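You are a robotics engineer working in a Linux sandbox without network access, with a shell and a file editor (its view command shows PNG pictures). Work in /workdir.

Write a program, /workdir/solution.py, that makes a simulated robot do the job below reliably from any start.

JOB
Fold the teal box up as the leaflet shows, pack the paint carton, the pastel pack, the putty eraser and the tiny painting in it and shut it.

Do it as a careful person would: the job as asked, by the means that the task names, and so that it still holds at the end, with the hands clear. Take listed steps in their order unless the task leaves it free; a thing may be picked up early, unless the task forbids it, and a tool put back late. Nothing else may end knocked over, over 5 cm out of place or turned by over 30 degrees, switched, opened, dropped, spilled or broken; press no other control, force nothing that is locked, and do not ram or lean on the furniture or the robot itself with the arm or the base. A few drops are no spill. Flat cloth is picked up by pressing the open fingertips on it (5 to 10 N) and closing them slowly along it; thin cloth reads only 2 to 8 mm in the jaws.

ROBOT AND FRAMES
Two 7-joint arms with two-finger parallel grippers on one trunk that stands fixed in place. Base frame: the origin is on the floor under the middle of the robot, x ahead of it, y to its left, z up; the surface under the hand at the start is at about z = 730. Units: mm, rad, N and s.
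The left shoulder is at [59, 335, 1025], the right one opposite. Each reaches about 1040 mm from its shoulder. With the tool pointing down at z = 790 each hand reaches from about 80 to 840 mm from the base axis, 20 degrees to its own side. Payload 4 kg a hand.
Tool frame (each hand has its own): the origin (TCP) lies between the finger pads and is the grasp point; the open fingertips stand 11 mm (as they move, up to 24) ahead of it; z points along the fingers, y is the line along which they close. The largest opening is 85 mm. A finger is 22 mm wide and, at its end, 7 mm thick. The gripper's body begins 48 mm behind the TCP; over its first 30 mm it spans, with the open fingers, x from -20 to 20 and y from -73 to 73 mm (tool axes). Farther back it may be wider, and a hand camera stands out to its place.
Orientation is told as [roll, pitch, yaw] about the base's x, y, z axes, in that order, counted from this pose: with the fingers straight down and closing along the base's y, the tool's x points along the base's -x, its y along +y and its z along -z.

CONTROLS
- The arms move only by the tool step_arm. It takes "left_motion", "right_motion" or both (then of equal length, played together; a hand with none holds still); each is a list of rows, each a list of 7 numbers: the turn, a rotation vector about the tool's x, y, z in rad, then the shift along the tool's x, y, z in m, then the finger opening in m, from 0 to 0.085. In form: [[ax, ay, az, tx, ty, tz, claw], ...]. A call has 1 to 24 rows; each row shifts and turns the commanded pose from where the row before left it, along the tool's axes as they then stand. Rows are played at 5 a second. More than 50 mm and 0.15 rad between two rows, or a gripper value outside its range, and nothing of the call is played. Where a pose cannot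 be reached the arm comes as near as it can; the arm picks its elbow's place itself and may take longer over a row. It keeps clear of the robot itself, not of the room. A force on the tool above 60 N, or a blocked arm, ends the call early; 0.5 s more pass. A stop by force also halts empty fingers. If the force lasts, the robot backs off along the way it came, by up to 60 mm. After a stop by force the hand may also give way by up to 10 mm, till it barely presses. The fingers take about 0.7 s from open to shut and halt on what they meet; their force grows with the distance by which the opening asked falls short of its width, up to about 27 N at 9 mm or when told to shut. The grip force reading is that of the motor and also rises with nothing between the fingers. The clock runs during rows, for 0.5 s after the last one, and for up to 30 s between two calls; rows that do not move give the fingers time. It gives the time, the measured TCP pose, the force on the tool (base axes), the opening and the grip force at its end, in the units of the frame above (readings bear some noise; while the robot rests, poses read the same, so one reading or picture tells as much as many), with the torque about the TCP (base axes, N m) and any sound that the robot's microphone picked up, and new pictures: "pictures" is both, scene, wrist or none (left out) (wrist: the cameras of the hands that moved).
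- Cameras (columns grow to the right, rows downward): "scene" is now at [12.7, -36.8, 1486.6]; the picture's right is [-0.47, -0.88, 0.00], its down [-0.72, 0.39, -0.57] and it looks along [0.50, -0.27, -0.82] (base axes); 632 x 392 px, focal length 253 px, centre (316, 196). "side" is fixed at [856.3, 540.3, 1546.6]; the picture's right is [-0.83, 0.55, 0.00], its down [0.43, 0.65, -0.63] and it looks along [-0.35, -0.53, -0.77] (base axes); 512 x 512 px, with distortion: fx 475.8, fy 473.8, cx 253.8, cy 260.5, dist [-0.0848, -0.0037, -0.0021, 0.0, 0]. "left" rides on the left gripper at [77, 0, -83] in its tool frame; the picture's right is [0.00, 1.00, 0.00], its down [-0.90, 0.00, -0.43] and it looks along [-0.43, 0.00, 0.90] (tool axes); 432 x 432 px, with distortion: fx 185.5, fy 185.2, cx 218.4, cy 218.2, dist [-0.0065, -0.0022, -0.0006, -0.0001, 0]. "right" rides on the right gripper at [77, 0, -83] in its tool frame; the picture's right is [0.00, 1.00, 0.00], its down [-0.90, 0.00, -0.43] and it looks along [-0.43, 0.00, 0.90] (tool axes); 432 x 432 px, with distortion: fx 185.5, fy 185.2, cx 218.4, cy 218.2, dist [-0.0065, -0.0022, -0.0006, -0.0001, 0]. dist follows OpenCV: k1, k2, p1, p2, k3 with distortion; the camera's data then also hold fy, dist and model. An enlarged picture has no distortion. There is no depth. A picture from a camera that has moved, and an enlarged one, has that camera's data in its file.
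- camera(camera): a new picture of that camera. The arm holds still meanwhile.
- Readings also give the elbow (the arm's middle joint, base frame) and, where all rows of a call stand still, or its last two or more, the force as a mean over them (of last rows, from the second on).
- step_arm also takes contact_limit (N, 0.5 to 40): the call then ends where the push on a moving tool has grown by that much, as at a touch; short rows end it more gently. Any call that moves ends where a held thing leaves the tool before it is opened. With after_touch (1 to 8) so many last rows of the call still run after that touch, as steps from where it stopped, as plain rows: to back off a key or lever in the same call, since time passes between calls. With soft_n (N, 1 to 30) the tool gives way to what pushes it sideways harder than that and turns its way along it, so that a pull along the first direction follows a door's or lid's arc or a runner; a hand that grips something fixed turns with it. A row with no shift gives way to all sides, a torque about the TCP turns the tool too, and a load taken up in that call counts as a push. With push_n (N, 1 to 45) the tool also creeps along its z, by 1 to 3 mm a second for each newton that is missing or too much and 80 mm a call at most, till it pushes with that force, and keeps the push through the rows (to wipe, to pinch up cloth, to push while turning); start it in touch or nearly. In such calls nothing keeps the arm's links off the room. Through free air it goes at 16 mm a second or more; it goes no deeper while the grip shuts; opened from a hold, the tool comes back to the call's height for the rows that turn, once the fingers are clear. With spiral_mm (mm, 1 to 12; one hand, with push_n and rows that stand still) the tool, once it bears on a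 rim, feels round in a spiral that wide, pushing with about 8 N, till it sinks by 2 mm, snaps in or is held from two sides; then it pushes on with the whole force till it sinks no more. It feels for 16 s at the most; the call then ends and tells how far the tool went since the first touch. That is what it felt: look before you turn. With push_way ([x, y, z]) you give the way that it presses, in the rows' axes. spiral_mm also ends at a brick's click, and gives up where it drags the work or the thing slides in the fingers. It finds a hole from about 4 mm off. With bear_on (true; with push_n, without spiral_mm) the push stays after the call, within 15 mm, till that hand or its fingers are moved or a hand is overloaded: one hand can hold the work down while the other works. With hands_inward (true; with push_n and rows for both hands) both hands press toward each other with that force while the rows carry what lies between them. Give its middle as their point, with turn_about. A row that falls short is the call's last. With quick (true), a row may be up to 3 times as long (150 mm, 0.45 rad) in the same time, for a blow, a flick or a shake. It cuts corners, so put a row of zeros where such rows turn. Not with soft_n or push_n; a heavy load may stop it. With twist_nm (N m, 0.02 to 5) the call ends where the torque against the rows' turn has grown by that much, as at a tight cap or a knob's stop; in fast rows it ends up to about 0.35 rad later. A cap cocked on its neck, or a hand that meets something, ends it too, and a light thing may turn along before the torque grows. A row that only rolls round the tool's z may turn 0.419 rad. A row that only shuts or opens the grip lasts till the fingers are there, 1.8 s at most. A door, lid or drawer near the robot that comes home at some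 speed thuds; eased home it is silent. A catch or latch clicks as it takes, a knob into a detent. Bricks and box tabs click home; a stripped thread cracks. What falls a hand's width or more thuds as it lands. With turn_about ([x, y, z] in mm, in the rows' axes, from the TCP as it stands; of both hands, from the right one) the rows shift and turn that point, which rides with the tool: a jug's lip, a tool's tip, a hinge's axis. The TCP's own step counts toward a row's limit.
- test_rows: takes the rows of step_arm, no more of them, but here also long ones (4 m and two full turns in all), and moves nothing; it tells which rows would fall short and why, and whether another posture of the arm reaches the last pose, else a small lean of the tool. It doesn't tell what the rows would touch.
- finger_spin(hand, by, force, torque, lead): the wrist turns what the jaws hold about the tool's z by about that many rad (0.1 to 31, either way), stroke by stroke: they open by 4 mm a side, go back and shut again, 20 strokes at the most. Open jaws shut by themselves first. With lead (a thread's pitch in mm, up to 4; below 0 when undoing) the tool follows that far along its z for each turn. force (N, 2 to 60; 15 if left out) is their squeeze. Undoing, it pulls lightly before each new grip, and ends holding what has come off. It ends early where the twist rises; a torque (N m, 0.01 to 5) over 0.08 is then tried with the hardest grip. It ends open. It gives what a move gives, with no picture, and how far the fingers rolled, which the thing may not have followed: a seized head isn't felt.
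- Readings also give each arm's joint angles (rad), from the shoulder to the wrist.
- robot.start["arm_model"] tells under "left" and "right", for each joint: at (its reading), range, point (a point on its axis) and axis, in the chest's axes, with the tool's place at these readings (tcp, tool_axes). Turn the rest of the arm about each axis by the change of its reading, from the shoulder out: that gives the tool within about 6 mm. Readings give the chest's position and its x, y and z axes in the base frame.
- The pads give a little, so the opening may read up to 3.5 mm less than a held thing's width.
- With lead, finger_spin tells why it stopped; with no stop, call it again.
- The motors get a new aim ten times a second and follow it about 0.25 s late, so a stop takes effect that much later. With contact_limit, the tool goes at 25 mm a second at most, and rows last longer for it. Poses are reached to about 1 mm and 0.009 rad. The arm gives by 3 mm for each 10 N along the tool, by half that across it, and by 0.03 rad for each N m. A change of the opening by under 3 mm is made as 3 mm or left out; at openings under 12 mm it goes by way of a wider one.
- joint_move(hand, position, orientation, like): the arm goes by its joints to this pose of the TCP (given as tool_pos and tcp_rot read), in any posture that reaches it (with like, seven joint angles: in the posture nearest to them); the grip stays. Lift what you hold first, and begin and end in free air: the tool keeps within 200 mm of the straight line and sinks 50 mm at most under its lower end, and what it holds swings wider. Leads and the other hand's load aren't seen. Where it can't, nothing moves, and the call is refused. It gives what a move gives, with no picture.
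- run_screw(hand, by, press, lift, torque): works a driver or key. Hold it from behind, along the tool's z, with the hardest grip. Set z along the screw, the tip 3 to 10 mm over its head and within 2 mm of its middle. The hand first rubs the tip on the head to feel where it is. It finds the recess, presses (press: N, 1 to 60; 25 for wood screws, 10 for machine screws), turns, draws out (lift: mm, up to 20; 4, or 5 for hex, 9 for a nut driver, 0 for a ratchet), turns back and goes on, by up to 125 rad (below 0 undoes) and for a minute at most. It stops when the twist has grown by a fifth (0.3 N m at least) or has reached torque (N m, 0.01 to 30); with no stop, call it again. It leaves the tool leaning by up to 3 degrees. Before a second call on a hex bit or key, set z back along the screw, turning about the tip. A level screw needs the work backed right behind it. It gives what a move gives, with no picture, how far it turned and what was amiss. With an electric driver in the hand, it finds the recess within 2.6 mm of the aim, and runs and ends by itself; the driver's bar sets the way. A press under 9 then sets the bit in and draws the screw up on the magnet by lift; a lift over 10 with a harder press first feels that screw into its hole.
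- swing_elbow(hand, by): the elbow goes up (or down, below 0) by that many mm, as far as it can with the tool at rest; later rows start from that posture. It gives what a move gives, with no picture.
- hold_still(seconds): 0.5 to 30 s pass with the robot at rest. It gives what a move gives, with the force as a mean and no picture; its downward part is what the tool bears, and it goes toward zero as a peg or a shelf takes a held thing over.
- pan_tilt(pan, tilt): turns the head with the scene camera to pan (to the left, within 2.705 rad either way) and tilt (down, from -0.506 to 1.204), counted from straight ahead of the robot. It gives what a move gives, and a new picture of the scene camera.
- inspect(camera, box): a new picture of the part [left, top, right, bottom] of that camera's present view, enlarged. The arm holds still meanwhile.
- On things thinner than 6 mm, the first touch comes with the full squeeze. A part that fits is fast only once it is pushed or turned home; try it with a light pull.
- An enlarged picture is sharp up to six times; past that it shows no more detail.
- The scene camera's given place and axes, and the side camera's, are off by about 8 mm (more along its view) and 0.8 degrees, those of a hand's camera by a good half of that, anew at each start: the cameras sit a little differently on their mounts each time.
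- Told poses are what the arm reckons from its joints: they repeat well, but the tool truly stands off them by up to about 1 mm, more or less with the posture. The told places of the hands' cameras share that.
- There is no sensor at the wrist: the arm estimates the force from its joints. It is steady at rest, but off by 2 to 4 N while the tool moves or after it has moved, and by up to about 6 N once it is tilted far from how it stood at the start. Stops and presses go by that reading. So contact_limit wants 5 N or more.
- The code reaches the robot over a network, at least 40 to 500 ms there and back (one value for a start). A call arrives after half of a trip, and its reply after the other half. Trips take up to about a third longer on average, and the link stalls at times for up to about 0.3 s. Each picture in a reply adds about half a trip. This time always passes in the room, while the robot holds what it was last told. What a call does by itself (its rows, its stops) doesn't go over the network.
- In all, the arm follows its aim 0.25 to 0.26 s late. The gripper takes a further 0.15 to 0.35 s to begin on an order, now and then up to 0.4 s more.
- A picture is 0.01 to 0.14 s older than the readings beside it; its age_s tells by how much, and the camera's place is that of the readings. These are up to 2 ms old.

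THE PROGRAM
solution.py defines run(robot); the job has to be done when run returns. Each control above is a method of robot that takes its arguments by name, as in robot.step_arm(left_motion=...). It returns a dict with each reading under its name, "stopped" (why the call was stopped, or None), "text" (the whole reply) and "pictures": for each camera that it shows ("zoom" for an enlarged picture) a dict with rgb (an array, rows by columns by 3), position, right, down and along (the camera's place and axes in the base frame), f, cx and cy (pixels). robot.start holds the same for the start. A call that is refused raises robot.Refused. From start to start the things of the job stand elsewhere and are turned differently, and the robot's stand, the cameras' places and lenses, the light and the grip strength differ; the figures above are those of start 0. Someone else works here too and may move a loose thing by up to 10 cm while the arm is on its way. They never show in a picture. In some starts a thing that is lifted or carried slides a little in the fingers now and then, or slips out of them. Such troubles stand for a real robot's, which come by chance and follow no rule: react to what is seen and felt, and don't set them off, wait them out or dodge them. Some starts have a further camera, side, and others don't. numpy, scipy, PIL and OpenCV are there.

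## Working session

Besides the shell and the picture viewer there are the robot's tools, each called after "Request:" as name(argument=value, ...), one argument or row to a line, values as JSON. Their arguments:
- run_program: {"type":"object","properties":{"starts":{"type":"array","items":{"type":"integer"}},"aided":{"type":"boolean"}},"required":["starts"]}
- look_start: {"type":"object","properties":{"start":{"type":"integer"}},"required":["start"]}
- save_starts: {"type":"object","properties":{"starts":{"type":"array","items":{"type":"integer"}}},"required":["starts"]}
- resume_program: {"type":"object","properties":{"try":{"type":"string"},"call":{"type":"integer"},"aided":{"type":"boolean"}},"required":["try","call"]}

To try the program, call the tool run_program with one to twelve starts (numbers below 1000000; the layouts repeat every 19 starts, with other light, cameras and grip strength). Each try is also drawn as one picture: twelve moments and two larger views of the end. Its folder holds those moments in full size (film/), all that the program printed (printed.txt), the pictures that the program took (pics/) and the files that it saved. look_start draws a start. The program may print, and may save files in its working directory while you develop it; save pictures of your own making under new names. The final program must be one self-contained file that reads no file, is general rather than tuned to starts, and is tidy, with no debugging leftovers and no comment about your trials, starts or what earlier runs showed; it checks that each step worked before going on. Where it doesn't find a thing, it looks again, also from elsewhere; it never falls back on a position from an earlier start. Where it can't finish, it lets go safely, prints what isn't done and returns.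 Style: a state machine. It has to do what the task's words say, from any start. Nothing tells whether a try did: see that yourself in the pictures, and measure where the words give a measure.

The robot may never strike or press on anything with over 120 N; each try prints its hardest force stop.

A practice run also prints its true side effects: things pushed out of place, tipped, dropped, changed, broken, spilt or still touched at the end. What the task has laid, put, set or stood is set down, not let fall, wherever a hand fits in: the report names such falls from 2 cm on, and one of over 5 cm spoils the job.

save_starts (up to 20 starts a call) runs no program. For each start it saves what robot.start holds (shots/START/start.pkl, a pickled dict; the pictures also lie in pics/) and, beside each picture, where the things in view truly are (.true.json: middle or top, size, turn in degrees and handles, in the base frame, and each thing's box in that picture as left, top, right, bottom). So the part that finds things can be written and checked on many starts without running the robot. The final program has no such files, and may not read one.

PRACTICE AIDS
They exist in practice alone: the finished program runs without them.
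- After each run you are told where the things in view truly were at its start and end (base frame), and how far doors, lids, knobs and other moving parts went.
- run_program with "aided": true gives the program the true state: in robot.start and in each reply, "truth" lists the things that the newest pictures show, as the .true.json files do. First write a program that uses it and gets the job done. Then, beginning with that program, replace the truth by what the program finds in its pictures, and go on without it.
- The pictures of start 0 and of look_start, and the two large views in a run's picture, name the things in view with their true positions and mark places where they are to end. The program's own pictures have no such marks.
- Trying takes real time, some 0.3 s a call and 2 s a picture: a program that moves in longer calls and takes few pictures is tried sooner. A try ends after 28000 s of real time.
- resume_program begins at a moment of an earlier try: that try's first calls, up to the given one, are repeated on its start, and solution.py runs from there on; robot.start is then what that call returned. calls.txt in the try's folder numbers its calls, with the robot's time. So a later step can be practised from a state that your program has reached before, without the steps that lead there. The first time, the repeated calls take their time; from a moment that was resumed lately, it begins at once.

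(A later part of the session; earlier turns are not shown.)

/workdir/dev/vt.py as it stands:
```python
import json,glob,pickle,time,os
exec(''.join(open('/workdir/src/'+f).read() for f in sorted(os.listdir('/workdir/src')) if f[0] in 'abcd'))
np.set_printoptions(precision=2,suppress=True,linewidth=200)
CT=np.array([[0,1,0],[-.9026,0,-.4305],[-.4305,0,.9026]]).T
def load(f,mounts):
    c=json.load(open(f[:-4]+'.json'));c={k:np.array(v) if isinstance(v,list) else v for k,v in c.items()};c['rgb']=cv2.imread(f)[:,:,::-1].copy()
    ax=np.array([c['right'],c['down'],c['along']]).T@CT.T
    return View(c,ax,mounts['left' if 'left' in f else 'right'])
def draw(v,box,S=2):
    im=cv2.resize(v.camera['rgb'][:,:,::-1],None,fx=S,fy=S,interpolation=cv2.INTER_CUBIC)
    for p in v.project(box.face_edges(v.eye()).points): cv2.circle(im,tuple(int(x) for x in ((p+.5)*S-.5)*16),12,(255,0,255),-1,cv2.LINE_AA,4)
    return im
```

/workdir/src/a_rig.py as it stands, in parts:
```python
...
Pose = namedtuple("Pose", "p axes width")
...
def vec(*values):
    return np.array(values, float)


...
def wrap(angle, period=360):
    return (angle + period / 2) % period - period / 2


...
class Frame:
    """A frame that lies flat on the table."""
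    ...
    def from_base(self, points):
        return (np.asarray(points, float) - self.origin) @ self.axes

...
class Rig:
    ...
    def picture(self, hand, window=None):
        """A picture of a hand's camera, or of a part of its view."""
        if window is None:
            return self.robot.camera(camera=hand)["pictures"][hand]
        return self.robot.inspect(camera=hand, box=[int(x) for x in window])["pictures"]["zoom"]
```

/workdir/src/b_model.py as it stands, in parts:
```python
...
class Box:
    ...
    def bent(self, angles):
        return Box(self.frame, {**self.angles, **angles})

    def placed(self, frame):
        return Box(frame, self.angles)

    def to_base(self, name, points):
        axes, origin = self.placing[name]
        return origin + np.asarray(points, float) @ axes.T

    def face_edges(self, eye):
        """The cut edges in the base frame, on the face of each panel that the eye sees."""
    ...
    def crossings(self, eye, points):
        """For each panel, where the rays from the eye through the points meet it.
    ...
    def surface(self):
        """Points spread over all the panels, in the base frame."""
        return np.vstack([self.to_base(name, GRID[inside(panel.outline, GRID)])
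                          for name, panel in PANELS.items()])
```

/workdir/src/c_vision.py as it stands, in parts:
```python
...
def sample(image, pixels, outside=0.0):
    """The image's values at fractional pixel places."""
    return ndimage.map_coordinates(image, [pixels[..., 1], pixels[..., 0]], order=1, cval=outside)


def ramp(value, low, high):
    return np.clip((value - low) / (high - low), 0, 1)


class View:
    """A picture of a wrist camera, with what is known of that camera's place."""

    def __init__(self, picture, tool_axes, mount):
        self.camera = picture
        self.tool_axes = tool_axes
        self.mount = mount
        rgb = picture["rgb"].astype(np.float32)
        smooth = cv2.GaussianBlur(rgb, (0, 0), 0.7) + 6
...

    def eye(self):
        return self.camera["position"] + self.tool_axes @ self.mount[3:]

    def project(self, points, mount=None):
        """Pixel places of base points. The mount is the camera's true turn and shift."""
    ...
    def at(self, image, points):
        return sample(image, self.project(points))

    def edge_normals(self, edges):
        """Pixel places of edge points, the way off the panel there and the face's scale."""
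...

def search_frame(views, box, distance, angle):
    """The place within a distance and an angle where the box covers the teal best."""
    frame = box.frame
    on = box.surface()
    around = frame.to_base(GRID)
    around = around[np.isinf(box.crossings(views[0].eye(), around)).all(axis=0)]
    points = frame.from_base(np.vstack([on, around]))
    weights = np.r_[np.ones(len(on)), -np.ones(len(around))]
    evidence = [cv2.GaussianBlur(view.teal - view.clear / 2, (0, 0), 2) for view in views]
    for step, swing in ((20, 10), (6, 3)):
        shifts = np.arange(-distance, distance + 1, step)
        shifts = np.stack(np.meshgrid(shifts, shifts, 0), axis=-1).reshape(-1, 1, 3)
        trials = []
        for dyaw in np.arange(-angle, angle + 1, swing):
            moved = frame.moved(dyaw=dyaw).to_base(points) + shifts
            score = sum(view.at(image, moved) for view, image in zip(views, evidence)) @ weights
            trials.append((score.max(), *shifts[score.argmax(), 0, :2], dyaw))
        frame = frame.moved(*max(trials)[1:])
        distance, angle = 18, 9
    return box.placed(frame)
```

View /workdir/pics/m.png

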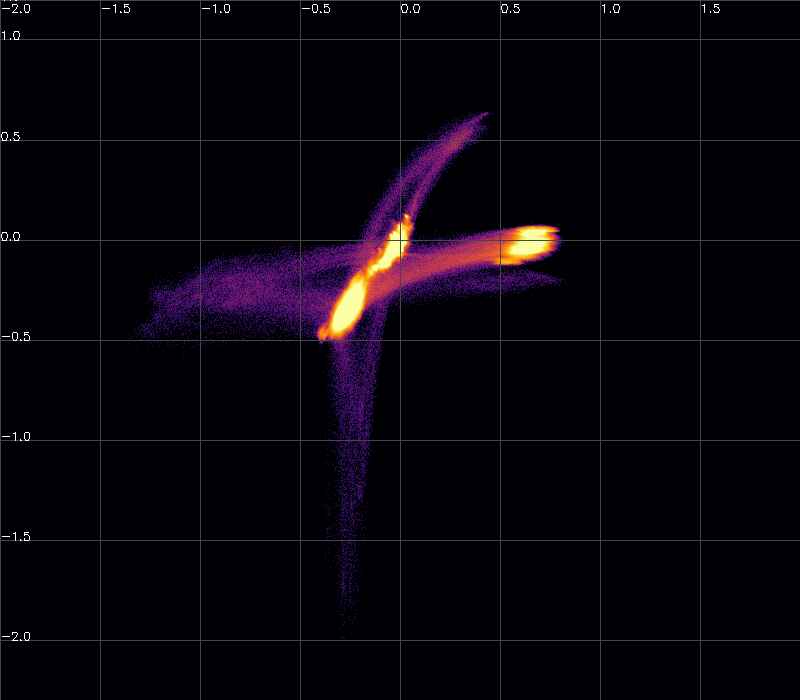

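```bash
cd /workdir; for r in 025 027 028 029 030; do echo "== $r"; grep -av "^time\|^left_\|^right_\|^chest\|^head" runs/${r}_start0/printed.txt | cut -c1-120 | tail -42; sed -n '/^def run/,$p' runs/${r}_start0/solution.py | cut -c1-200 | head -8; done
```

```text
== 025
     start t185 box [475.4  94.2] -0.5 tilt 0 LF=84 RS=80 RB=-9 LS=71 LB=-13
     nudge r t195 tip [-114.  -30.   32.] e [ 0.3 -0.   0. ] F [-2.8  1.5 -0.1] w 0.0 el -76
    nudged t198 box [475.6  94.2] -0.5 tilt 0 LS=88 RF=85
     nudge r t209 tip [113.9 -30.6  31.8] e [-0.3  0.6  0.2] F [ 3.  -0.8  0.9] w 0.0 el -81
    nudged t211 box [475.4  94.2] -0.5 tilt 0 RS=86
    pushed r t228 tip [   1.4 -186.3   -0.2] e [-1.4 10.5  0.1] F [ -1.3 -13.5   4.9] w 0.0 el -92
       top t231 box [475.4  94.2] -0.5 tilt 0 WT=4 IW=95
    lifted t235 box [475.4  94.2] -0.5 tilt 0 WT=2 IW=48
           r t238 tip [   0.  -192.3    4.2] e [ 0.1 -0.4  0.8] F [ 1.   1.3 -0.3] w 0.0 el -295
        up t241 box [475.4  94.2] -0.5 tilt 0 FW=7 WT=4 IW=60
        up t244 box [475.4  94.2] -0.5 tilt 0 FW=5 WT=7 IW=81
        up t247 box [475.4  94.2] -0.5 tilt 0 FW=-0 WT=0 IW=55
           r t250 tip [  0.7 -64.4  43.5] e [-0.6 -0.2  0.6] F [0.3 0.5 1.9] w 39.6 el -160
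       100 t250 box [475.4  94.2] -0.5 tilt 0 
           r t253 tip [  0.4 -66.7  31.2] e [-0.3 -0.6  0.6] F [0.6 0.4 0.2] w 32.4 el -110
       130 t253 box [475.4  94.2] -0.5 tilt 0 
           r t255 tip [  0.4 -73.   21.8] e [-0.3 -0.4  0.2] F [0.7 1.2 1.3] w 19.2 el -115
       160 t255 box [475.4  94.2] -0.5 tilt 0 
           r t258 tip [  0.8 -74.   11.4] e [-0.7  0.1  0.6] F [-0.7  0.3  0. ] w 19.2 el -54
       low t258 box [475.4  94.2] -0.5 tilt 0 
           r t260 tip [  1.1 -77.2  13.6] e [-1.  -0.9  0.4] F [0.3 1.4 0.3] w 0.0 el -55
     pinch t260 box [476.   95.8] -0.6 tilt 0 
      open t262 box [476.2  95.8] -0.6 tilt 0 
      free t264 box [476.2  95.8] -0.6 tilt 0 
def run(robot):
    g=Dev(robot);B=g.B;g.look('start')
    nudge(g,R,-1,-30,down(90));nudge(g,R,1,-30,down(90))
    front(g)
== 027
     start t235 box [475.8  95.8] -0.6 tilt 0 IW=48 WT=2 LS=88 RS=86 RB=-9 LB=-13 LF=84 RF=85
           r t242 tip [   1.1 -136.6   12.9] e [-1.2  0.1 -1. ] F [-1.6 -0.1  2.2] w 3.2 el -77
   pinched t242 box [475.8  95.8] -0.6 tilt 0 IW=82 WT=7
           r t244 tip [   1.  -134.7   25.5] e [-1.1  0.1  0.6] F [-0.6 -0.  -0.4] w 3.2 el -78
      lift t244 box [475.8  95.8] -0.6 tilt 0 IW=68 FW=14
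           r t246 tip [   1.3 -129.7   38.4] e [-1.3  0.5  1. ] F [ 0.4 -1.1 -2.9] w 3.2 el -80
      lift t246 box [475.8  95.8] -0.6 tilt 0 IW=56 WT=5 FW=29
           r t249 tip [   1.1 -105.1   58.6] e [-1.1 -0.3  0.2] F [ 0.2 -0.6 -1.9] w 2.9 el -3
      lift t249 box [475.8  95.8] -0.6 tilt 0 IW=46 WT=4 FW=61 LS=86 LF=86
    let go t252 box [475.8  95.8] -0.6 tilt 0 IW=53 FW=37
      rest t254 box [475.8  95.8] -0.6 tilt 0 IW=78 WT=5 FW=1
           r t260 tip [  2.1 -95.9  52.4] e [ -2.1   0.1 -18.9] F [-9.7 -8.2 34.8] w 0.0 el -67
     FW up t264 box [475.8  95.8] -0.6 tilt 0 IW=74 WT=7 FW=80 LF=88 RF=88
      rest t265 box [476.6  96.6] -0.3 tilt 0 IW=55 WT=2 FW=42 LF=86 RF=85
           r t268 tip [   0.8 -129.6   64.1] e [-0.8 -0.1 -0.4] F [-0.7  1.4  1.5] w 0.0 el -222
           r t271 tip [  1.3 -69.8  48.4] e [-1.2 -0.  -1.2] F [-0.3 -1.4  2.3] w 42.0 el -189
        up t271 box [476.6  96.6] -0.3 tilt 0 IW=80 WT=6 FW=90 LF=90 RF=90
           r t274 tip [  1.6 -66.   42.7] e [-1.5 -0.6 -2.6] F [-1.6 -0.6  5.1] w 34.5 el -107
       115 t274 box [476.6  96.6] -0.3 tilt 0 IW=98 WT=9 FW=90 RF=90
  LEFT TOOL
           r t277 tip [  2.1 -68.3  35.6] e [0. 0. 0.] F [0.1 0.8 3. ] w 30.4 el -85
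       135 t277 box [476.6  96.6] -0.3 tilt 0 IW=114 WT=10
           r t279 tip [  2.  -70.8  30.1] e [-1.8 -1.1 -6.5] F [ 0.6  1.1 13.1] w 25.2 el -86
       155 t279 box [476.6  96.6] -0.3 tilt 0 IW=124 WT=14 RS=85
           r t282 tip [  2.2 -73.2  23.2] e [-2.  -0.6 -9.1] F [-0.9 -0.6 16.8] w 20.4 el -49
       low t282 box [476.6  96.6] -0.3 tilt 0 IW=125 WT=31 LS=87 RS=87
           r t284 tip [  2.1 -78.2  16. ] e [-1.9  0.2 -2.2] F [2.4 1.  6.3] w 10.4 el -47
     pinch t284 box [476.6  96.4] -0.3 tilt 0 IW=124 WT=55 LS=87 RS=87
      open t287 box [476.6  96.4] -0.3 tilt 0 IW=114 WT=45 FW=89
      free t289 box [476.6  96.4] -0.3 tilt 0 IW=73 WT=28 FW=52 RS=86 LF=86 RF=85
def run(robot):
    g=Dev(robot);B=g.B;g.look('start')
    front2(g);roll(g)
== 028
     start t284 box [476.6  96.4] -0.3 tilt 0 IW=124 WT=55 FW=91 RF=90 LF=90 LS=87 RS=87 RB=-9 LB=-13
           l t295 tip [-60.2 -77.1  59.2] e [0. 0. 0.] F [ 0.  -1.2  1.2] w 0.0 el 99
           l t296 tip [-59.9 -77.7  58.7] e [-0.2  0.6 -2.5] F [-0.6 -0.3  6.9] w 0.0 el 98
           r t296 tip [  0.4 -77.8  15.1] e [ 1.5 -0.1 -0.4] F [-0.7  1.4  5.4] w 9.2 el -48
           t296 box [476.6  96.4] -0.3 tilt 0 IW=120 WT=60 BW=-0
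           l t298 tip [-59.9 -78.   58.3] e [-0.2  0.8 -5.1] F [-1.4  0.2 12.8] w 0.0 el 96
           r t298 tip [  0.4 -77.8  15.1] e [ 1.5 -0.1 -1.9] F [-0.9  0.8  7.6] w 9.2 el -49
           t298 box [476.6  96.4] -0.3 tilt 0 
           l t300 tip [-59.5 -78.2  58.1] e [-0.5  1.  -7.8] F [-2.7  0.4 19.1] w 0.0 el 95
           r t300 tip [  0.5 -77.9  15. ] e [ 1.4  0.  -3.3] F [-2.4  0.3  9.4] w 9.2 el -49
           t300 box [476.6  96.4] -0.3 tilt 0 
           l t301 tip [-59.4 -78.1  57.9] e [ -0.5   0.9 -10.6] F [-2.3 -0.6 26.2] w 0.0 el 94
           r t301 tip [  0.6 -77.8  15. ] e [ 1.3 -0.1 -4.8] F [-2.5 -0.  12.6] w 9.2 el -49
           t301 box [476.6  96.4] -0.3 tilt 0 
           l t303 tip [-59.4 -78.3  57.7] e [ -0.5   1.  -13.4] F [-2.8  0.1 32.9] w 0.0 el 92
           r t303 tip [  0.6 -77.9  14.9] e [ 1.3  0.  -6.2] F [-3.  -0.9 14.8] w 9.2 el -49
           t303 box [476.6  96.4] -0.3 tilt 1 IW=118 WT=62
           l t305 tip [-59.2 -78.2  57.4] e [ -0.7   0.9 -16.1] F [-3.6  0.4 37. ] w 0.0 el 91
           r t305 tip [  0.7 -77.6  14.8] e [ 1.2 -0.3 -7.6] F [-4.3 -1.6 18.2] w 9.2 el -48
           t305 box [476.6  96.4] -0.3 tilt 1 IW=114 WT=66
      held t316 box [476.6  96.4] -0.3 tilt 1 IW=101 WT=80 LS=89 RS=89
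     L off t319 box [476.6  96.4] -0.3 tilt 0 BW=-0
      open t322 box [475.8  97.4] -0.2 tilt 0 WT=78
      free t323 box [475.8  97.4] -0.2 tilt 0 
def run(robot):
    g=Dev(robot);B=g.B;g.look('start');g.w[L]=85;g.w[R]=0
    g.release(L);Q=rot(Y,-30)@down(0)
    g.go(L,(g.cmd[L][0]+A(-100,0,80),g.cmd[L][1],0));g.go(L,B.tip((-100,0,100),Q),B.tip((-70,-77,80),Q),B.tip((-60,-77,64),Q),settle=1)
    g.rel(L,[0,0,-12],contact_limit=5);g.show(L)
    for i in range(6):
        g.play({L:[(g.cmd[L][0]-3*Z,g.cmd[L][1],0)],R:[(g.cmd[R][0]-1.5*Z,g.cmd[R][1],0)]},settle=2);g.show(L);g.show(R);g.look(update=False)
        if g.force(L)[2]>35: break
== 029
     start t305 box [475.4  97.6] -0.3 tilt 1 IW=114 WT=66 FW=90 LF=90 RF=90 LS=88 RS=88 BW=-1 LB=-13 RB=-9
      held t308 box [475.4  97.6] -0.3 tilt 1 IW=108 WT=72
      held t312 box [475.4  97.6] -0.3 tilt 1 IW=104 WT=76
      held t316 box [475.4  97.6] -0.3 tilt 1 IW=101 WT=80
      held t319 box [475.4  97.6] -0.3 tilt 1 
      open t326 box [476.2  97.4] -0.2 tilt 0 WT=79 BW=-0
      free t328 box [476.2  97.4] -0.2 tilt 0 
           r t331 tip [ -1.  -71.4  51.6] e [0. 0. 0.] F [-1.5  0.3  2. ] w 0.0 el -55
           r t332 tip [ -0.8 -71.3  50.4] e [-0.2 -0.1 -1.8] F [-1.6  1.9  4.1] w 0.0 el -56
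           t332 box [476.2  97.4] -0.2 tilt 0 
           r t334 tip [ -1.6 -71.7  46.2] e [ 0.6  0.3 -0.6] F [-1.3  0.9  4.3] w 0.0 el -55
           t334 box [476.2  97.4] -0.2 tilt 0 
           r t336 tip [ -1.6 -71.6  46.1] e [ 0.6  0.2 -3.5] F [-3.   0.1  9.6] w 0.0 el -55
           t336 box [476.2  97.4] -0.2 tilt 0 
           r t337 tip [ -1.3 -70.6  46.1] e [ 0.3 -0.8 -6.5] F [-4.4 -0.6 14.6] w 0.0 el -55
           t337 box [476.2  97.4] -0.2 tilt 0 FW=90
           r t339 tip [ -1.2 -70.5  46. ] e [ 0.3 -0.9 -9.4] F [-5.  -1.5 19.6] w 0.0 el -55
           t339 box [476.2  97.4] -0.2 tilt 0 
           r t341 tip [ -1.1 -70.4  45.9] e [  0.2  -1.  -12.3] F [-6.6 -2.6 24.7] w 0.0 el -55
           t341 box [476.2  97.4] -0.2 tilt 0 
      held t352 box [476.8  94.2] 0.0 tilt 0 IW=99 WT=80
      free t355 box [476.4  92.8] -0.3 tilt 0 FW=90
        in t359 box [476.4  92.8] -0.3 tilt 0 
def run(robot):
    g=Dev(robot);B=g.B;g.look('start');g.w[L]=0;g.w[R]=0
    for i in range(4): g.wait(2.5);g.look('held',update=False)
    g.release(L);g.rel(L,[-60,60,60])
    g.sync(R);g.rel(R,[0,0,0],w=30,settle=2);g.look('open');g.rel(R,[0,0,70]);g.look('free',P=(0,-70,30),half=45)
    g.go(R,B.tip((0,-72,62),down(180)),settle=3);g.rel(R,[0,0,-12],contact_limit=5);g.show(R)
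    for i in range(6):
        g.rel(R,[0,0,-3],settle=2);g.show(R);g.look(update=False)
== 030
     start t328 box [476.2  97.4] -0.2 tilt 0 WT=79 IW=100 FW=90 RF=90 LF=90 RS=89 LS=89 LB=-13 RB=-9
        in t334 box [476.2  97.4] -0.2 tilt 0 
           r t344 tip [  0.7 -77.5  51.9] e [-0.6  0.5 -1.9] F [-1.9  0.5  5.5] w 0.0 el -7
           r t346 tip [  0.5 -76.6  51.5] e [-0.4 -0.4 -5.5] F [-3.7  0.1 11.9] w 0.0 el -7
           t346 box [476.2  97.4] -0.2 tilt 0 FW=90
           r t348 tip [  0.6 -76.2  51.4] e [-0.5 -0.7 -9.4] F [-4.9 -1.2 17.9] w 0.0 el -7
           t348 box [476.2  97.4] -0.2 tilt 0 
           r t349 tip [  0.6 -76.2  51.2] e [ -0.5  -0.7 -13.2] F [-5.8 -1.5 24.5] w 0.0 el -7
           t349 box [476.2  97.4] -0.2 tilt 0 WT=80 IW=99
           r t351 tip [  0.8 -76.3  50.7] e [ -0.7  -0.6 -16.7] F [-7.8 -2.6 31.1] w 0.0 el -7
           t351 box [476.2  97.4] -0.2 tilt 0 WT=84 IW=95
           r t353 tip [  0.9 -76.   50.3] e [ -0.8  -0.8 -20.3] F [-9.6 -4.2 37.6] w 0.0 el -5
           t353 box [476.2  97.4] -0.2 tilt 0 WT=88 IW=93
           r t355 tip [  1.  -75.8  50.1] e [ -0.9  -1.  -24.1] F [-11.3  -5.4  44.3] w 0.0 el -5
           t355 box [476.2  97.4] -0.2 tilt 0 WT=89 IW=91
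      held t366 box [477.2  98. ] -0.0 tilt 0 
      free t369 box [476.8  97.6] -0.2 tilt 0 WT=88 FW=89
        in t375 box [476.8  97.6] -0.2 tilt 0 
def run(robot):
    g=Dev(robot);B=g.B;g.look('start');g.w[L]=0;g.w[R]=0
    def peek():
        g.travel(L,B.tip((-40,40,35),rot(X,-55)@down(90)),z=120);g.look('in',cam=L,P=(-57,-74,3),half=40);g.travel(L,B.tip((-170,60,120),down(0)))
    g.rel(R,[0,-100,50],w=0);peek()
    g.travel(R,B.tip((0,-77,62),down(90)));g.rel(R,[0,0,-12],contact_limit=5);g.show(R)
    for i in range(8):
        g.rel(R,[0,0,-4],settle=2);g.show(R);g.look(update=False)
```

```bash
cd /workdir; for r in 034 036; do echo "== $r"; grep -av "^time\|^left_\|^right_\|^chest\|^head" runs/${r}_start0/printed.txt | cut -c1-110 | head -48; done
```

```text
== 034
     start t604 box [474.3  87.1] 0.5 tilt 0 FL=90 IW=91 FW=89 WT=88 LF=90 RS=89 LS=89 RW=95 LW=92
           l t608 tip [ -0.5 256.9 111.3] e [0.5 0.9 2.4] F [ 0.7 -1.1 -3. ] w 2.9 el 495
      lift t608 box [474.3  87.1] 0.5 tilt 0 FL=58 LID=11 RB=88 BW=21
           l t612 tip [ -0.2 172.2 188.7] e [0.1 0.5 2. ] F [ 0.5  1.1 -3.3] w 2.9 el 342
      lift t612 box [474.3  87.1] 0.5 tilt 0 FL=51 LID=10 BW=54
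           l t616 tip [ -0.1 256.8 112.2] e [ 0.2 -1.4  0. ] F [0.5 4.5 3.6] w 2.9 el 489
    let go t620 box [474.3  87.1] 0.5 tilt 0 FL=49 BW=18 LB=86
           l t627 tip [ -0.4 169.8 153. ] e [ 0.3 -0.3  1.3] F [-1.6  0.3  0.5] w 0.0 el 720
       end t627 box [474.3  87.1] 0.5 tilt 0 LID=27 BW=41
           l t630 tip [ -1.1 118.6 102. ] e [ 1.  -0.4  0.8] F [0.6 1.8 0.9] w 0.0 el 707
       low t630 box [474.3  87.1] 0.5 tilt 0 LID=30 BW=52
           l t633 tip [-0.6 83.7 58. ] e [ 0.5 -1.1  0.5] F [-0.6  3.2  3.5] w 0.0 el 692
       low t633 box [474.3  87.1] 0.5 tilt 0 LID=22 RB=89 BW=82 LB=89
           t644 box [474.3  87.1] 0.5 tilt 0 LID=21
      rest t649 box [475.6  82.8] 0.5 tilt 0 RB=88 BW=40 LB=86
  LEFT TOOL
           l t660 tip [  0.1 166.3 156.1] e [-0.1  0.4 -0.3] F [ 1.3 -0.4  1.5] w 0.0 el 720
       end t660 box [475.6  82.8] 0.5 tilt 0 LID=16
           l t662 tip [  0.1 118.1 103.3] e [-0.1  0.  -0.4] F [-1.1 -0.4  1.6] w 0.0 el 705
       low t662 box [475.6  82.8] 0.5 tilt 0 LID=19 BW=62
           l t665 tip [-0.  83.5 59.2] e [ 0.  -0.9 -0.7] F [-1.1  2.1  3.8] w 0.0 el 691
       low t665 box [475.6  82.8] 0.5 tilt 0 LID=21 RB=89 BW=86 LB=89
           r t665 tip [  0.2 -93.6  38.2] e [-0.1  0.5 -0.2] F [ 1.  -0.1  0.3] w 0.0 el -159
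           l t668 tip [ 0.2 73.2 58.2] e [-0.2 -1.  -1.1] F [-0.1  3.   0.2] w 50.4 el 687
           r t668 tip [  0.4 -94.8  38.2] e [-0.3  1.7 -0.2] F [ 0.5 -2.2  0.7] w 0.0 el -159
        40 t668 box [475.6  82.8] 0.5 tilt 4 FW=90 LID=24 LF=91 RB=90 BW=90 LB=90
           l t671 tip [ 0.3 59.4 61.9] e [-0.4 -1.6 -1.3] F [0.4 3.6 2.9] w 73.2 el 623
           r t671 tip [  0.5 -95.8  37.6] e [-0.4  2.7  0.4] F [ 0.1 -3.7  1.3] w 0.0 el -159
        60 t671 box [475.6  82.8] 0.5 tilt 9 LID=34
           l t673 tip [-0.  48.2 60.4] e [ 0.1 -0.3 -1.2] F [0.4 2.4 2.3] w 83.2 el 554
           r t673 tip [  0.  -93.9  38.3] e [ 0.1  0.8 -0.3] F [-0.4 -1.2  0.8] w 0.0 el -159
        70 t673 box [475.6  82.8] 0.5 tilt 0 LID=61 RB=91
        70 t676 box [475.3  82.4] 0.4 tilt 0 LID=66 LF=90
           l t679 tip [ 0.5 47.7 59.3] e [-0.2  0.2 -1.7] F [0.9 0.4 2.5] w 81.6 el 554
     R off t679 box [475.3  71.4] 0.4 tilt 0 RB=90 LB=90
           r t682 tip [ -0.1 -97.5  62. ] e [ 0.1  0.7 -0.2] F [ 0.2 -1.   1.2] w 0.0 el -60
           l t682 tip [ 0.5 59.1 59.1] e [-0.1 -0.2 -1.5] F [0.6 2.4 3.5] w 81.6 el 555
      tuck t682 box [475.3  71.4] 0.4 tilt 0 FL=69 LID=66 BW=89
           r t685 tip [ -0.1 -82.2  54.5] e [ 0.1  1.7 -0. ] F [ 0.1 -2.1  0.1] w 0.0 el -53
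           l t685 tip [ 0.4 59.  59.8] e [ 0.  -0.  -1.9] F [0.2 2.4 4.4] w 82.4 el 555
      tuck t685 box [475.3  71.4] 0.4 tilt 0 FL=88 LID=71 BW=84
           l t687 tip [ 0.6 48.9 59.5] e [-0.6 -1.7 -3.3] F [-1.7  5.8  7.7] w 84.4 el 532
           r t687 tip [ -0.7 -82.7  53.6] e [0.6 2.2 0.9] F [ 0.2 -2.5  0.7] w 0.0 el -52
        74 t687 box [475.3  71.4] 0.4 tilt 0 FL=93 LID=68 BW=88
           l t689 tip [ 0.5 46.9 56.8] e [-0.5 -0.4 -3.1] F [-0.6  4.4  6.8] w 84.0 el 509
           r t689 tip [ -0.6 -81.9  54.1] e [0.6 1.4 0.4] F [ 1.8 -1.5  0.5] w 0.0 el -52
        78 t689 box [475.3  71.4] 0.4 tilt 0 FL=98 LID=70 BW=90
           l t691 tip [ 0.4 46.3 54.6] e [-0.4 -0.4 -3.2] F [-0.1  4.2  7.2] w 83.6 el 488
== 036
     start t692 box [475.4  79.1] 0.4 tilt 0 FL=48 LID=68 BW=90 WT=87 FW=89 IW=92 RB=90 LB=90 RW=95 LW=92 RS=8
        70 t695 box [474.4  76.4] 0.4 tilt 0 
           r t698 tip [ -0.  -97.8  61.5] e [-0.   0.8  0.3] F [-0.5 -0.1  1.3] w 0.0 el -57
           l t698 tip [-0.3 48.2 58.4] e [ 0.5 -0.8 -0.1] F [0.5 0.9 3.6] w 81.6 el 550
      tuck t698 box [474.4  77.4] 0.4 tilt 0 FL=75 LID=70 BW=89
           r t701 tip [  0.5 -83.4  54.7] e [-0.5  1.4  0. ] F [-0.5 -2.2 -0.5] w 0.0 el -49
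           l t701 tip [-0.3 48.9 58.9] e [ 0.5 -1.3 -0.3] F [-0.1  2.3  3.8] w 82.4 el 550
      tuck t701 box [474.1  79.7] 0.7 tilt 0 FL=93 LID=72 BW=87
           r t704 tip [  0.4 -82.5  52.9] e [-0.8  1.6  0.1] F [-0.2 -2.  -0.7] w 0.0 el -49
        in t704 box [474.1  79.7] 0.7 tilt 0 FL=95
           l t706 tip [ 0.3 48.4 55.5] e [-0.3 -0.7 -1.3] F [1.6 1.4 6.5] w 82.8 el 525
           r t706 tip [  0.  -82.   52.2] e [-0.4  1.1  0.8] F [-1.7 -2.3  0.3] w 0.0 el -48
        76 t706 box [474.4  79.8] 0.5 tilt 0 LID=78 BW=86
           l t708 tip [-0.1 48.1 51.2] e [ 0.1 -1.2 -1.1] F [1.4 0.7 4.8] w 80.9 el 493
           r t708 tip [ -0.2 -81.   52.9] e [-0.2  0.2  0.1] F [-1.  -0.8  0.2] w 0.0 el -48
        82 t708 box [474.4  80.4] 0.4 tilt 0 FL=92 LID=84
           l t710 tip [-0.2 47.  48.8] e [ 0.2 -0.5 -1. ] F [0.8 1.4 5.4] w 80.9 el 473
           r t710 tip [ -0.2 -81.1  52.9] e [-0.2  0.3  0.1] F [-1.5  0.1 -0.2] w 0.0 el -48
        86 t710 box [473.9  79.6] 0.5 tilt 0 FL=91 LID=87
           l t711 tip [-0.2 46.7 44.7] e [ 0.2 -0.5 -0.2] F [0.2 1.1 4.5] w 78.4 el 449
           r t711 tip [ -0.2 -80.7  53.1] e [-0.3 -0.1 -0.1] F [-1.1  1.5  0.7] w 0.0 el -48
        90 t711 box [473.6  79.4] 0.4 tilt 0 FL=88 LID=92 WT=86 IW=93
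     R off t713 box [473.6  79.4] 0.4 tilt 0 
      R up t715 box [473.6  78.6] 0.3 tilt 0 
           r t719 tip [  0.3 -55.2  48.7] e [-0.3  0.2 -0.7] F [-0.2  2.4  3.3] w 0.0 el -37
   pressed t730 box [474.4  77.1] 0.4 tilt 0 FL=86 LID=94
     L off t732 box [474.4  77. ] 0.4 tilt 0 LS=89
     R off t734 box [474.4  77.1] 0.5 tilt 0 
       end t755 box [474.4  77.1] 0.5 tilt 0 
```

```bash
cd /workdir; python3 - <<'E'
s=open('src/c_vision.py').read()
a=s.index('class View:');b=s.index('    def eye(self):')
s=s[:a]+'''WOOD_TINT = vec(-0.26, -0.35)


class View:
    """A picture of a wrist camera, sorted by colour, with the camera's place."""

    def __init__(self, picture, tool, mount):
        self.camera = picture
        self.tool_axes = tool.axes
        self.mount = mount
        rgb = picture["rgb"].astype(np.float32)
        rows, columns = np.indices(rgb.shape[:2])
        between_fingers = (np.abs(columns - picture["cx"]) < 0.7 * tool.width) & (rows < 340)
        self.clear = ((rows < 240) | between_fingers).astype(np.float32)

        # Colour is judged by the ratios green / red and blue / green, which shade leaves alone.
        logs = np.log(cv2.GaussianBlur(rgb, (0, 0), 0.7) + 6)
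        tint = np.diff(logs, axis=2)
        woody = (np.abs(tint - WOOD_TINT) < (0.12, 0.17)).all(axis=2) & (self.clear > 0)
        if woody.sum() > 3000:
            tint -= np.median(tint[woody], axis=0) - WOOD_TINT
        green, blue = tint[..., 0], tint[..., 1]
        off_wood = np.linalg.norm((tint - WOOD_TINT) / (0.1, 0.15), axis=2)
        self.wood = ramp(off_wood, 1.7, 1.0) * self.clear
        self.teal = ramp(green, 0.12, 0.32) * ramp(np.abs(blue + 0.03), 0.25, 0.15) * self.clear
        self.hues = {"red": ramp(green, -0.45, -0.7),
                     "yellow": ramp(blue, -0.55, -0.8) * ramp(green, -0.6, -0.45),
                     "blue": ramp(blue, 0.1, 0.3),
                     "green": ramp(green, 0.1, 0.3) * ramp(blue, -0.11, -0.18)}
        self.thing = np.maximum(self.clear - self.wood - self.teal, self.hues["green"] * self.clear)
        self.card = rgb[..., 1] - 0.77 * rgb[..., 0]

'''+s[b:]
a=s.index('def search_frame')
s=s[:a]+'''def best_frame(frame, score, rounds):
    """Search ever finer grids of shifts and turns; score(frame, shifts) rates many at once."""
    for distance, step, angle, swing in rounds:
        shifts = np.arange(-distance, distance + step / 2, step)
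        shifts = np.stack(np.meshgrid(shifts, shifts, 0), axis=-1).reshape(-1, 1, 3)
        trials = []
        for dyaw in np.arange(-angle, angle + swing / 2, swing):
            scores = score(frame.moved(dyaw=dyaw), shifts)
            trials.append((scores.max(), *shifts[scores.argmax(), 0, :2], dyaw))
        value, *change = max(trials)
        frame = frame.moved(*change)
    return frame, value


def search_box(views, box, distance, angle):
    """The place within a distance and an angle where the box covers the teal best."""
    on = box.surface()
    around = box.frame.to_base(GRID)
    around = around[np.isinf(box.crossings(views[0].eye(), around)).all(axis=0)]
    points = box.frame.from_base(np.vstack([on, around]))
    weights = np.r_[np.ones(len(on)), -np.ones(len(around))]
    evidence = [cv2.GaussianBlur(view.teal - view.clear / 2, (0, 0), 2) for view in views]

    def score(frame, shifts):
        moved = frame.to_base(points) + shifts
        return sum(view.at(image, moved) for view, image in zip(views, evidence)) @ weights

    return box.placed(best_frame(box.frame, score, [(distance, 20, angle, 10), (18, 6, 9, 3)])[0])


def edge_contrast(view, box, names):
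    """How plainly teal ends along the cut edges of these panels."""
    eye = view.eye()
    edges = box.face_edges(eye)
    chosen = np.isin(edges.owner, [list(PANELS).index(name) for name in names])
    edges = Edges(*(x[chosen] for x in edges))
    pixels, normals, _ = view.edge_normals(edges)
    shares = box.crossings(eye, edges.points)
    shares[edges.owner, np.arange(len(pixels))] = np.inf
    within, beyond = (sample(view.card, pixels + k * normals, np.nan) for k in (-1.2, 1.2))
    fall = np.nan_to_num(np.clip((within - beyond) / np.maximum(within, 15), 0, 1))
    fall *= sample(view.teal, pixels - 2 * normals) * sample(view.clear, pixels + 2 * normals)
    return np.mean(fall * (shares.min(axis=0) > 0.98))


def measure_crease(view, box, name, low, high):
    """The angle of a crease, within limits, that the picture shows best."""
    def contrast(angle):
        return edge_contrast(view, box.bent({name: angle}), [name])

    best = max(np.arange(low, high + 1, 2.0), key=contrast)
    best = max(best + np.arange(-1.5, 2, 0.5), key=contrast)
    return best, contrast(best)


# ---------------------------------------------------------------- the things to pack

Thing = namedtuple("Thing", "size hues grip_yaw slot slot_yaw")
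THINGS = {
    "paint carton": Thing((95, 28, 20), ["red"], 0, (-53, 0), 90),
    "pastel pack": Thing((75, 48, 18), ["blue"], 0, (3, -21), 90),
    "putty eraser": Thing((45, 34, 17), ["yellow"], 90, (3, 42), 180),
    "tiny painting": Thing((70, 50, 17), ["red", "green"], 90, (60, 1.5), 90),
}


def rim(size, spacing=6):
    """Points round a rectangle about the origin, and the way outward at each."""
    points, normals = [], []
    for across, along in ((0, 1), (1, 0)):
        count = int(size[along] / spacing)
        for sign in (-1, 1):
            normal = sign * np.eye(3)[across]
            for part in (np.arange(count) + 0.5) / count - 0.5:
                points.append(normal * size[across] / 2 + np.eye(3)[along] * part * size[along])
                normals.append(normal)
    return np.array(points), np.array(normals)


def fit_thing(view, thing, frame):
    """The place near a frame where the thing's outline and colours fit, and how well."""
    points, normals = rim(thing.size)
    top = Z * thing.size[2]
    face = np.vstack([0.9 * points, 0.55 * points[::2], 0.2 * points[::4]]) + top

    def score(frame, shifts, gap):
        # The outline runs along the foot of the sides in sight and the top of the others.
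        hidden = np.sum(normals * (frame.from_base(view.eye()) - points), axis=1) < 0
        outline = points + hidden[:, None] * top
        within, beyond = (view.at(view.thing, frame.to_base(outline + k * normals) + shifts)
                          for k in (-gap, gap))
        value = np.mean(within - beyond, axis=1)
        for hue in thing.hues:
            share = view.at(view.hues[hue] * view.clear, frame.to_base(face) + shifts).mean(axis=1)
            value *= np.minimum(1, share / 0.15)
        return value

    frame, _ = best_frame(frame, lambda f, s: score(f, s, 5), [(20, 4, 90, 9)])
    frame, _ = best_frame(frame, lambda f, s: score(f, s, 1.5), [(5, 1, 8, 2), (1, 0.5, 2, 0.5)])
    return frame, score(frame, np.zeros((1, 1, 3)), 3)[0]


def find_thing(view, thing, cells):
    """The best place for the thing among the cells of a grid, and how well it fits there."""
    top = cells + Z * thing.size[2]
    likely = np.prod([ndimage.gaussian_filter(view.at(view.hues[hue] * view.clear, top), 3)
                      for hue in thing.hues], axis=0)
    peaks = (likely == ndimage.maximum_filter(likely, 9)) & (likely > 0.05 ** len(thing.hues))
    seeds = cells[peaks][np.argsort(-likely[peaks])[:4]]
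    fits = [fit_thing(view, thing, Frame(x, y, 0, z)) for x, y, z in seeds]
    return max(fits, key=lambda fit: fit[1], default=(None, 0))

'''
open('src/c_vision.py','w').write(s)
s=open('dev/vt.py').read()
s=s.replace("View(c,ax,","View(c,Pose(None,ax,85),")
open('dev/vt.py','w').write(s)
E
cat > /tmp/t.py <<'E'
exec(open('dev/vt.py').read())
cells=np.stack(np.meshgrid(np.arange(200,900,5.),np.arange(-620,200,5.),730,indexing='ij'),-1)[:,:,0]
for s in range(19):
    v=load(f'shots/{s}/pics/000_right.png',{L:np.zeros(6),R:np.zeros(6)});th={t['name']:t for t in json.load(open(f'shots/{s}/pics/000_right.true.json'))['things']};o=[];t0=time.time()
    for n,t in THINGS.items():
        f,q=find_thing(v,t,cells)
        if f is None: o.append(n[:5]+' none'+('!' if n in th else ''));continue
        o.append(f'{n[:5]} q{q:.2f} '+(f"{f.origin[0]-th[n]['centre'][0]:.0f},{f.origin[1]-th[n]['centre'][1]:.0f},{wrap(f.yaw-th[n]['yaw'],180):.0f}" if n in th else 'unseen'))
    print(s,' | '.join(o),round(time.time()-t0,1))
E
python3 /tmp/t.py
```

```text
0 paint q0.90 2,-7,-0 | paste q0.57 4,-8,-0 | putty q0.53 4,-12,-2 | tiny  q0.92 2,-6,-0 0.2
1 paint q0.50 -2,4,0 | paste q0.50 -6,2,1 | putty q0.59 3,3,-0 | tiny  q0.64 2,2,0 0.2
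2 paint q0.39 -2,-12,0 | paste q0.50 -8,2,-0 | putty q0.52 -9,2,0 | tiny  q0.07 -15,-6,88 0.3
3 paint q0.50 -4,-6,-2 | paste q0.50 3,-7,2 | putty q0.51 1,2,90 | tiny  q0.36 2,-2,1 0.2
4 paint q0.50 3,3,0 | paste q0.51 3,7,0 | putty q0.24 7,-36,-18 | tiny  q0.66 0,10,-1 0.3
5 paint q0.37 129,-133,54 | paste q0.51 0,-3,1 | putty q0.51 -1,4,-1 | tiny  q0.48 8,2,-3 0.2
6 paint q0.41 33,-184,-59 | paste q0.57 1,0,-1 | putty q0.50 -2,3,-2 | tiny  q0.57 2,0,-2 0.2
7 paint q0.62 0,-2,0 | paste q0.56 -0,-5,1 | putty q0.39 -12,-4,8 | tiny  q0.71 -8,-3,2 0.2
8 paint q0.63 -8,-7,1 | paste q0.41 -14,-17,-12 | putty q0.61 -2,-11,-2 | tiny  q0.23 -30,-20,1 0.2
9 paint q0.75 2,-2,0 | paste q0.48 -3,-1,-1 | putty q0.61 0,-8,83 | tiny  q0.67 2,0,-0 0.2
10 paint q0.45 -17,110,49 | paste q0.48 -9,0,0 | putty q0.95 -1,-4,1 | tiny  q0.64 -2,-1,-2 0.2
11 paint q0.58 -6,4,2 | paste q0.39 13,16,88 | putty q0.51 -4,8,-0 | tiny  q0.59 5,-2,-2 0.2
12 paint q0.49 -0,1,-0 | paste q0.51 2,1,-0 | putty q0.54 0,-7,3 | tiny  q0.71 4,-1,-0 0.2
13 paint q0.38 -2,-14,0 | paste q0.48 0,-7,0 | putty q0.55 -6,2,-86 | tiny  q0.51 -1,1,-2 0.2
14 paint q0.53 -4,2,0 | paste q0.59 -4,-3,-2 | putty q0.33 -40,-6,89 | tiny  q0.51 -2,-4,-0 0.2
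15 paint q0.51 299,-18,78 | paste q0.52 -3,-2,0 | putty q0.51 3,-4,2 | tiny  q0.72 -1,-0,1 0.2
16 paint q0.47 -55,-90,-29 | paste q0.38 -2,-18,88 | putty q0.57 3,-14,-88 | tiny  q0.51 1,3,0 0.2
17 paint q0.52 -4,1,0 | paste q0.50 -2,-1,-0 | putty q0.56 -4,4,-3 | tiny  none! 0.1
18 paint q0.66 6,-24,-0 | paste q1.00 -4,-9,-0 | putty q0.69 -8,-10,4 | tiny  none! 0.1
```

```bash
cd /workdir; python3 - <<'E'
s=open('src/c_vision.py').read()
s=s.replace('''        self.thing = np.maximum(self.clear - self.wood - self.teal, self.hues["green"] * self.clear)
''','''        off_teal = np.linalg.norm((tint - TEAL_TINT) / (0.2, 0.08), axis=2)
        apart = np.maximum(np.minimum(off_wood, off_teal) - 0.8, 0)
        self.thing = apart / np.maximum(ndimage.maximum_filter(apart, 5), 1)
''')
s=s.replace("WOOD_TINT = vec(-0.26, -0.35)\n","WOOD_TINT = vec(-0.26, -0.35)\nTEAL_TINT = vec(0.62, -0.04)\n")
s=s.replace('''        within, beyond = (view.at(view.thing, frame.to_base(outline + k * normals) + shifts)
                          for k in (-gap, gap))
        value = np.mean(within - beyond, axis=1)
        for hue in thing.hues:
            share = view.at(view.hues[hue] * view.clear, frame.to_base(face) + shifts).mean(axis=1)
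            value *= np.minimum(1, share / 0.15)
        return value
''','''        within, beyond = (view.project(frame.to_base(outline + k * normals) + shifts)
                          for k in (-gap, gap))
        value = np.mean((sample(view.thing, within) - sample(view.thing, beyond))
                        * sample(view.clear, beyond), axis=1)
        pixels = view.project(frame.to_base(face) + shifts)
        for hue, image in view.hues.items():
            share = sample(image, pixels).mean(axis=1)
            value *= ramp(share, 0, 0.15) if hue in thing.hues else ramp(share, 0.3, 0.05)
        return value
''')
s=s.replace("[(20, 4, 90, 9)]","[(20, 4, 90, 9)]").replace("score(f, s, 5)","score(f, s, 4)").replace("score(f, s, 1.5)","score(f, s, 2)")
open('src/c_vision.py','w').write(s)
E
python3 /tmp/t.py
```

```text
0 paint q0.70 -3,3,-0 | paste q0.77 2,-6,-0 | putty q0.51 4,-6,-0 | tiny  q0.67 2,-6,-0 0.4
1 paint q0.56 6,-4,0 | paste q0.68 -2,2,0 | putty q0.61 3,4,3 | tiny  q0.50 2,2,1 0.5
2 paint q0.55 -2,-7,-0 | paste q0.63 -6,-2,0 | putty q0.46 -7,-4,-88 | tiny  q0.23 -4,-3,-3 0.5
3 paint q0.66 -5,-2,-0 | paste q0.56 -2,-2,-0 | putty q0.31 -1,0,-88 | tiny  q0.39 2,-4,1 0.4
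4 paint q0.61 2,14,1 | paste q0.78 0,8,0 | putty q0.05 11,-20,60 | tiny  q0.66 2,7,-0 0.5
5 paint q0.43 -10,-8,0 | paste q0.68 1,1,1 | putty q0.45 4,8,4 | tiny  q0.34 6,1,2 0.4
6 paint q0.59 -2,-9,0 | paste q0.76 2,4,0 | putty q0.49 8,1,-1 | tiny  q0.61 2,4,0 0.3
7 paint q0.77 -2,-4,0 | paste q0.74 -4,-4,1 | putty q0.34 -8,-8,-7 | tiny  q0.53 -8,-3,2 0.4
8 paint q0.86 -5,-8,-0 | paste q0.28 -17,-14,2 | putty q0.61 -4,-7,4 | tiny  q0.37 -4,-9,0 0.4
9 paint q0.85 2,0,-0 | paste q0.55 -1,0,-2 | putty q0.33 2,-1,86 | tiny  q0.56 1,-3,-2 0.3
10 paint q0.50 -42,100,52 | paste q0.54 -5,-3,2 | putty q0.73 -1,-4,0 | tiny  q0.51 -2,-4,-1 0.3
11 paint q0.83 -3,3,0 | paste q0.32 14,14,88 | putty q0.56 -4,6,-2 | tiny  q0.56 4,-1,-0 0.4
12 paint q0.69 1,-3,0 | paste q0.49 4,-2,-9 | putty q0.40 1,-6,4 | tiny  q0.61 1,0,-0 0.3
13 paint q0.55 -1,-5,0 | paste q0.41 -4,-4,0 | putty q0.33 -1,-0,86 | tiny  q0.38 2,-2,-0 0.4
14 paint q0.66 -2,-0,0 | paste q0.76 -2,0,-1 | putty q0.22 -8,5,77 | tiny  q0.45 -4,0,-1 0.5
15 paint q0.43 300,-19,78 | paste q0.78 -0,-0,0 | putty q0.51 0,-4,2 | tiny  q0.54 -1,-0,1 0.4
16 paint q0.55 -54,-88,-26 | paste q0.24 -4,-16,90 | putty q0.54 7,-9,0 | tiny  q0.59 2,1,-2 0.3
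17 paint q0.83 -1,2,0 | paste q0.63 1,2,2 | putty q0.37 1,8,0 | tiny  none! 0.3
18 paint q0.54 8,-27,-0 | paste q0.71 -4,-9,-1 | putty q0.44 -5,-8,-2 | tiny  none! 0.2
```

```bash
cd /workdir; cat > /tmp/t2.py <<'E'
exec(open('dev/vt.py').read())
rows=[]
for f,(x,y,w) in(('shots/16/pics/000_right.png',(110,60,200)),('shots/9/pics/000_right.png',(110,110,200)),('runs/038_start31/pics/042_right.png',(30,30,220))):
    v=load(f,{L:np.zeros(6),R:np.zeros(6)});g=lambda a:np.dstack([a*255]*3)
    h=v.hues
    ims=[v.camera['rgb'][:,:,::-1],g(v.thing),np.dstack([h['blue'],h['green']+h['yellow'],h['red']+h['yellow']])*255]
    rows.append(np.hstack([cv2.resize(np.clip(i,0,255).astype(np.uint8)[y:y+w,x:x+w],(440,440),interpolation=cv2.INTER_NEAREST) for i in ims]))
cv2.imwrite('pics/m.png',np.vstack(rows))
E
python3 /tmp/t2.py
```

```text
(no output)
```

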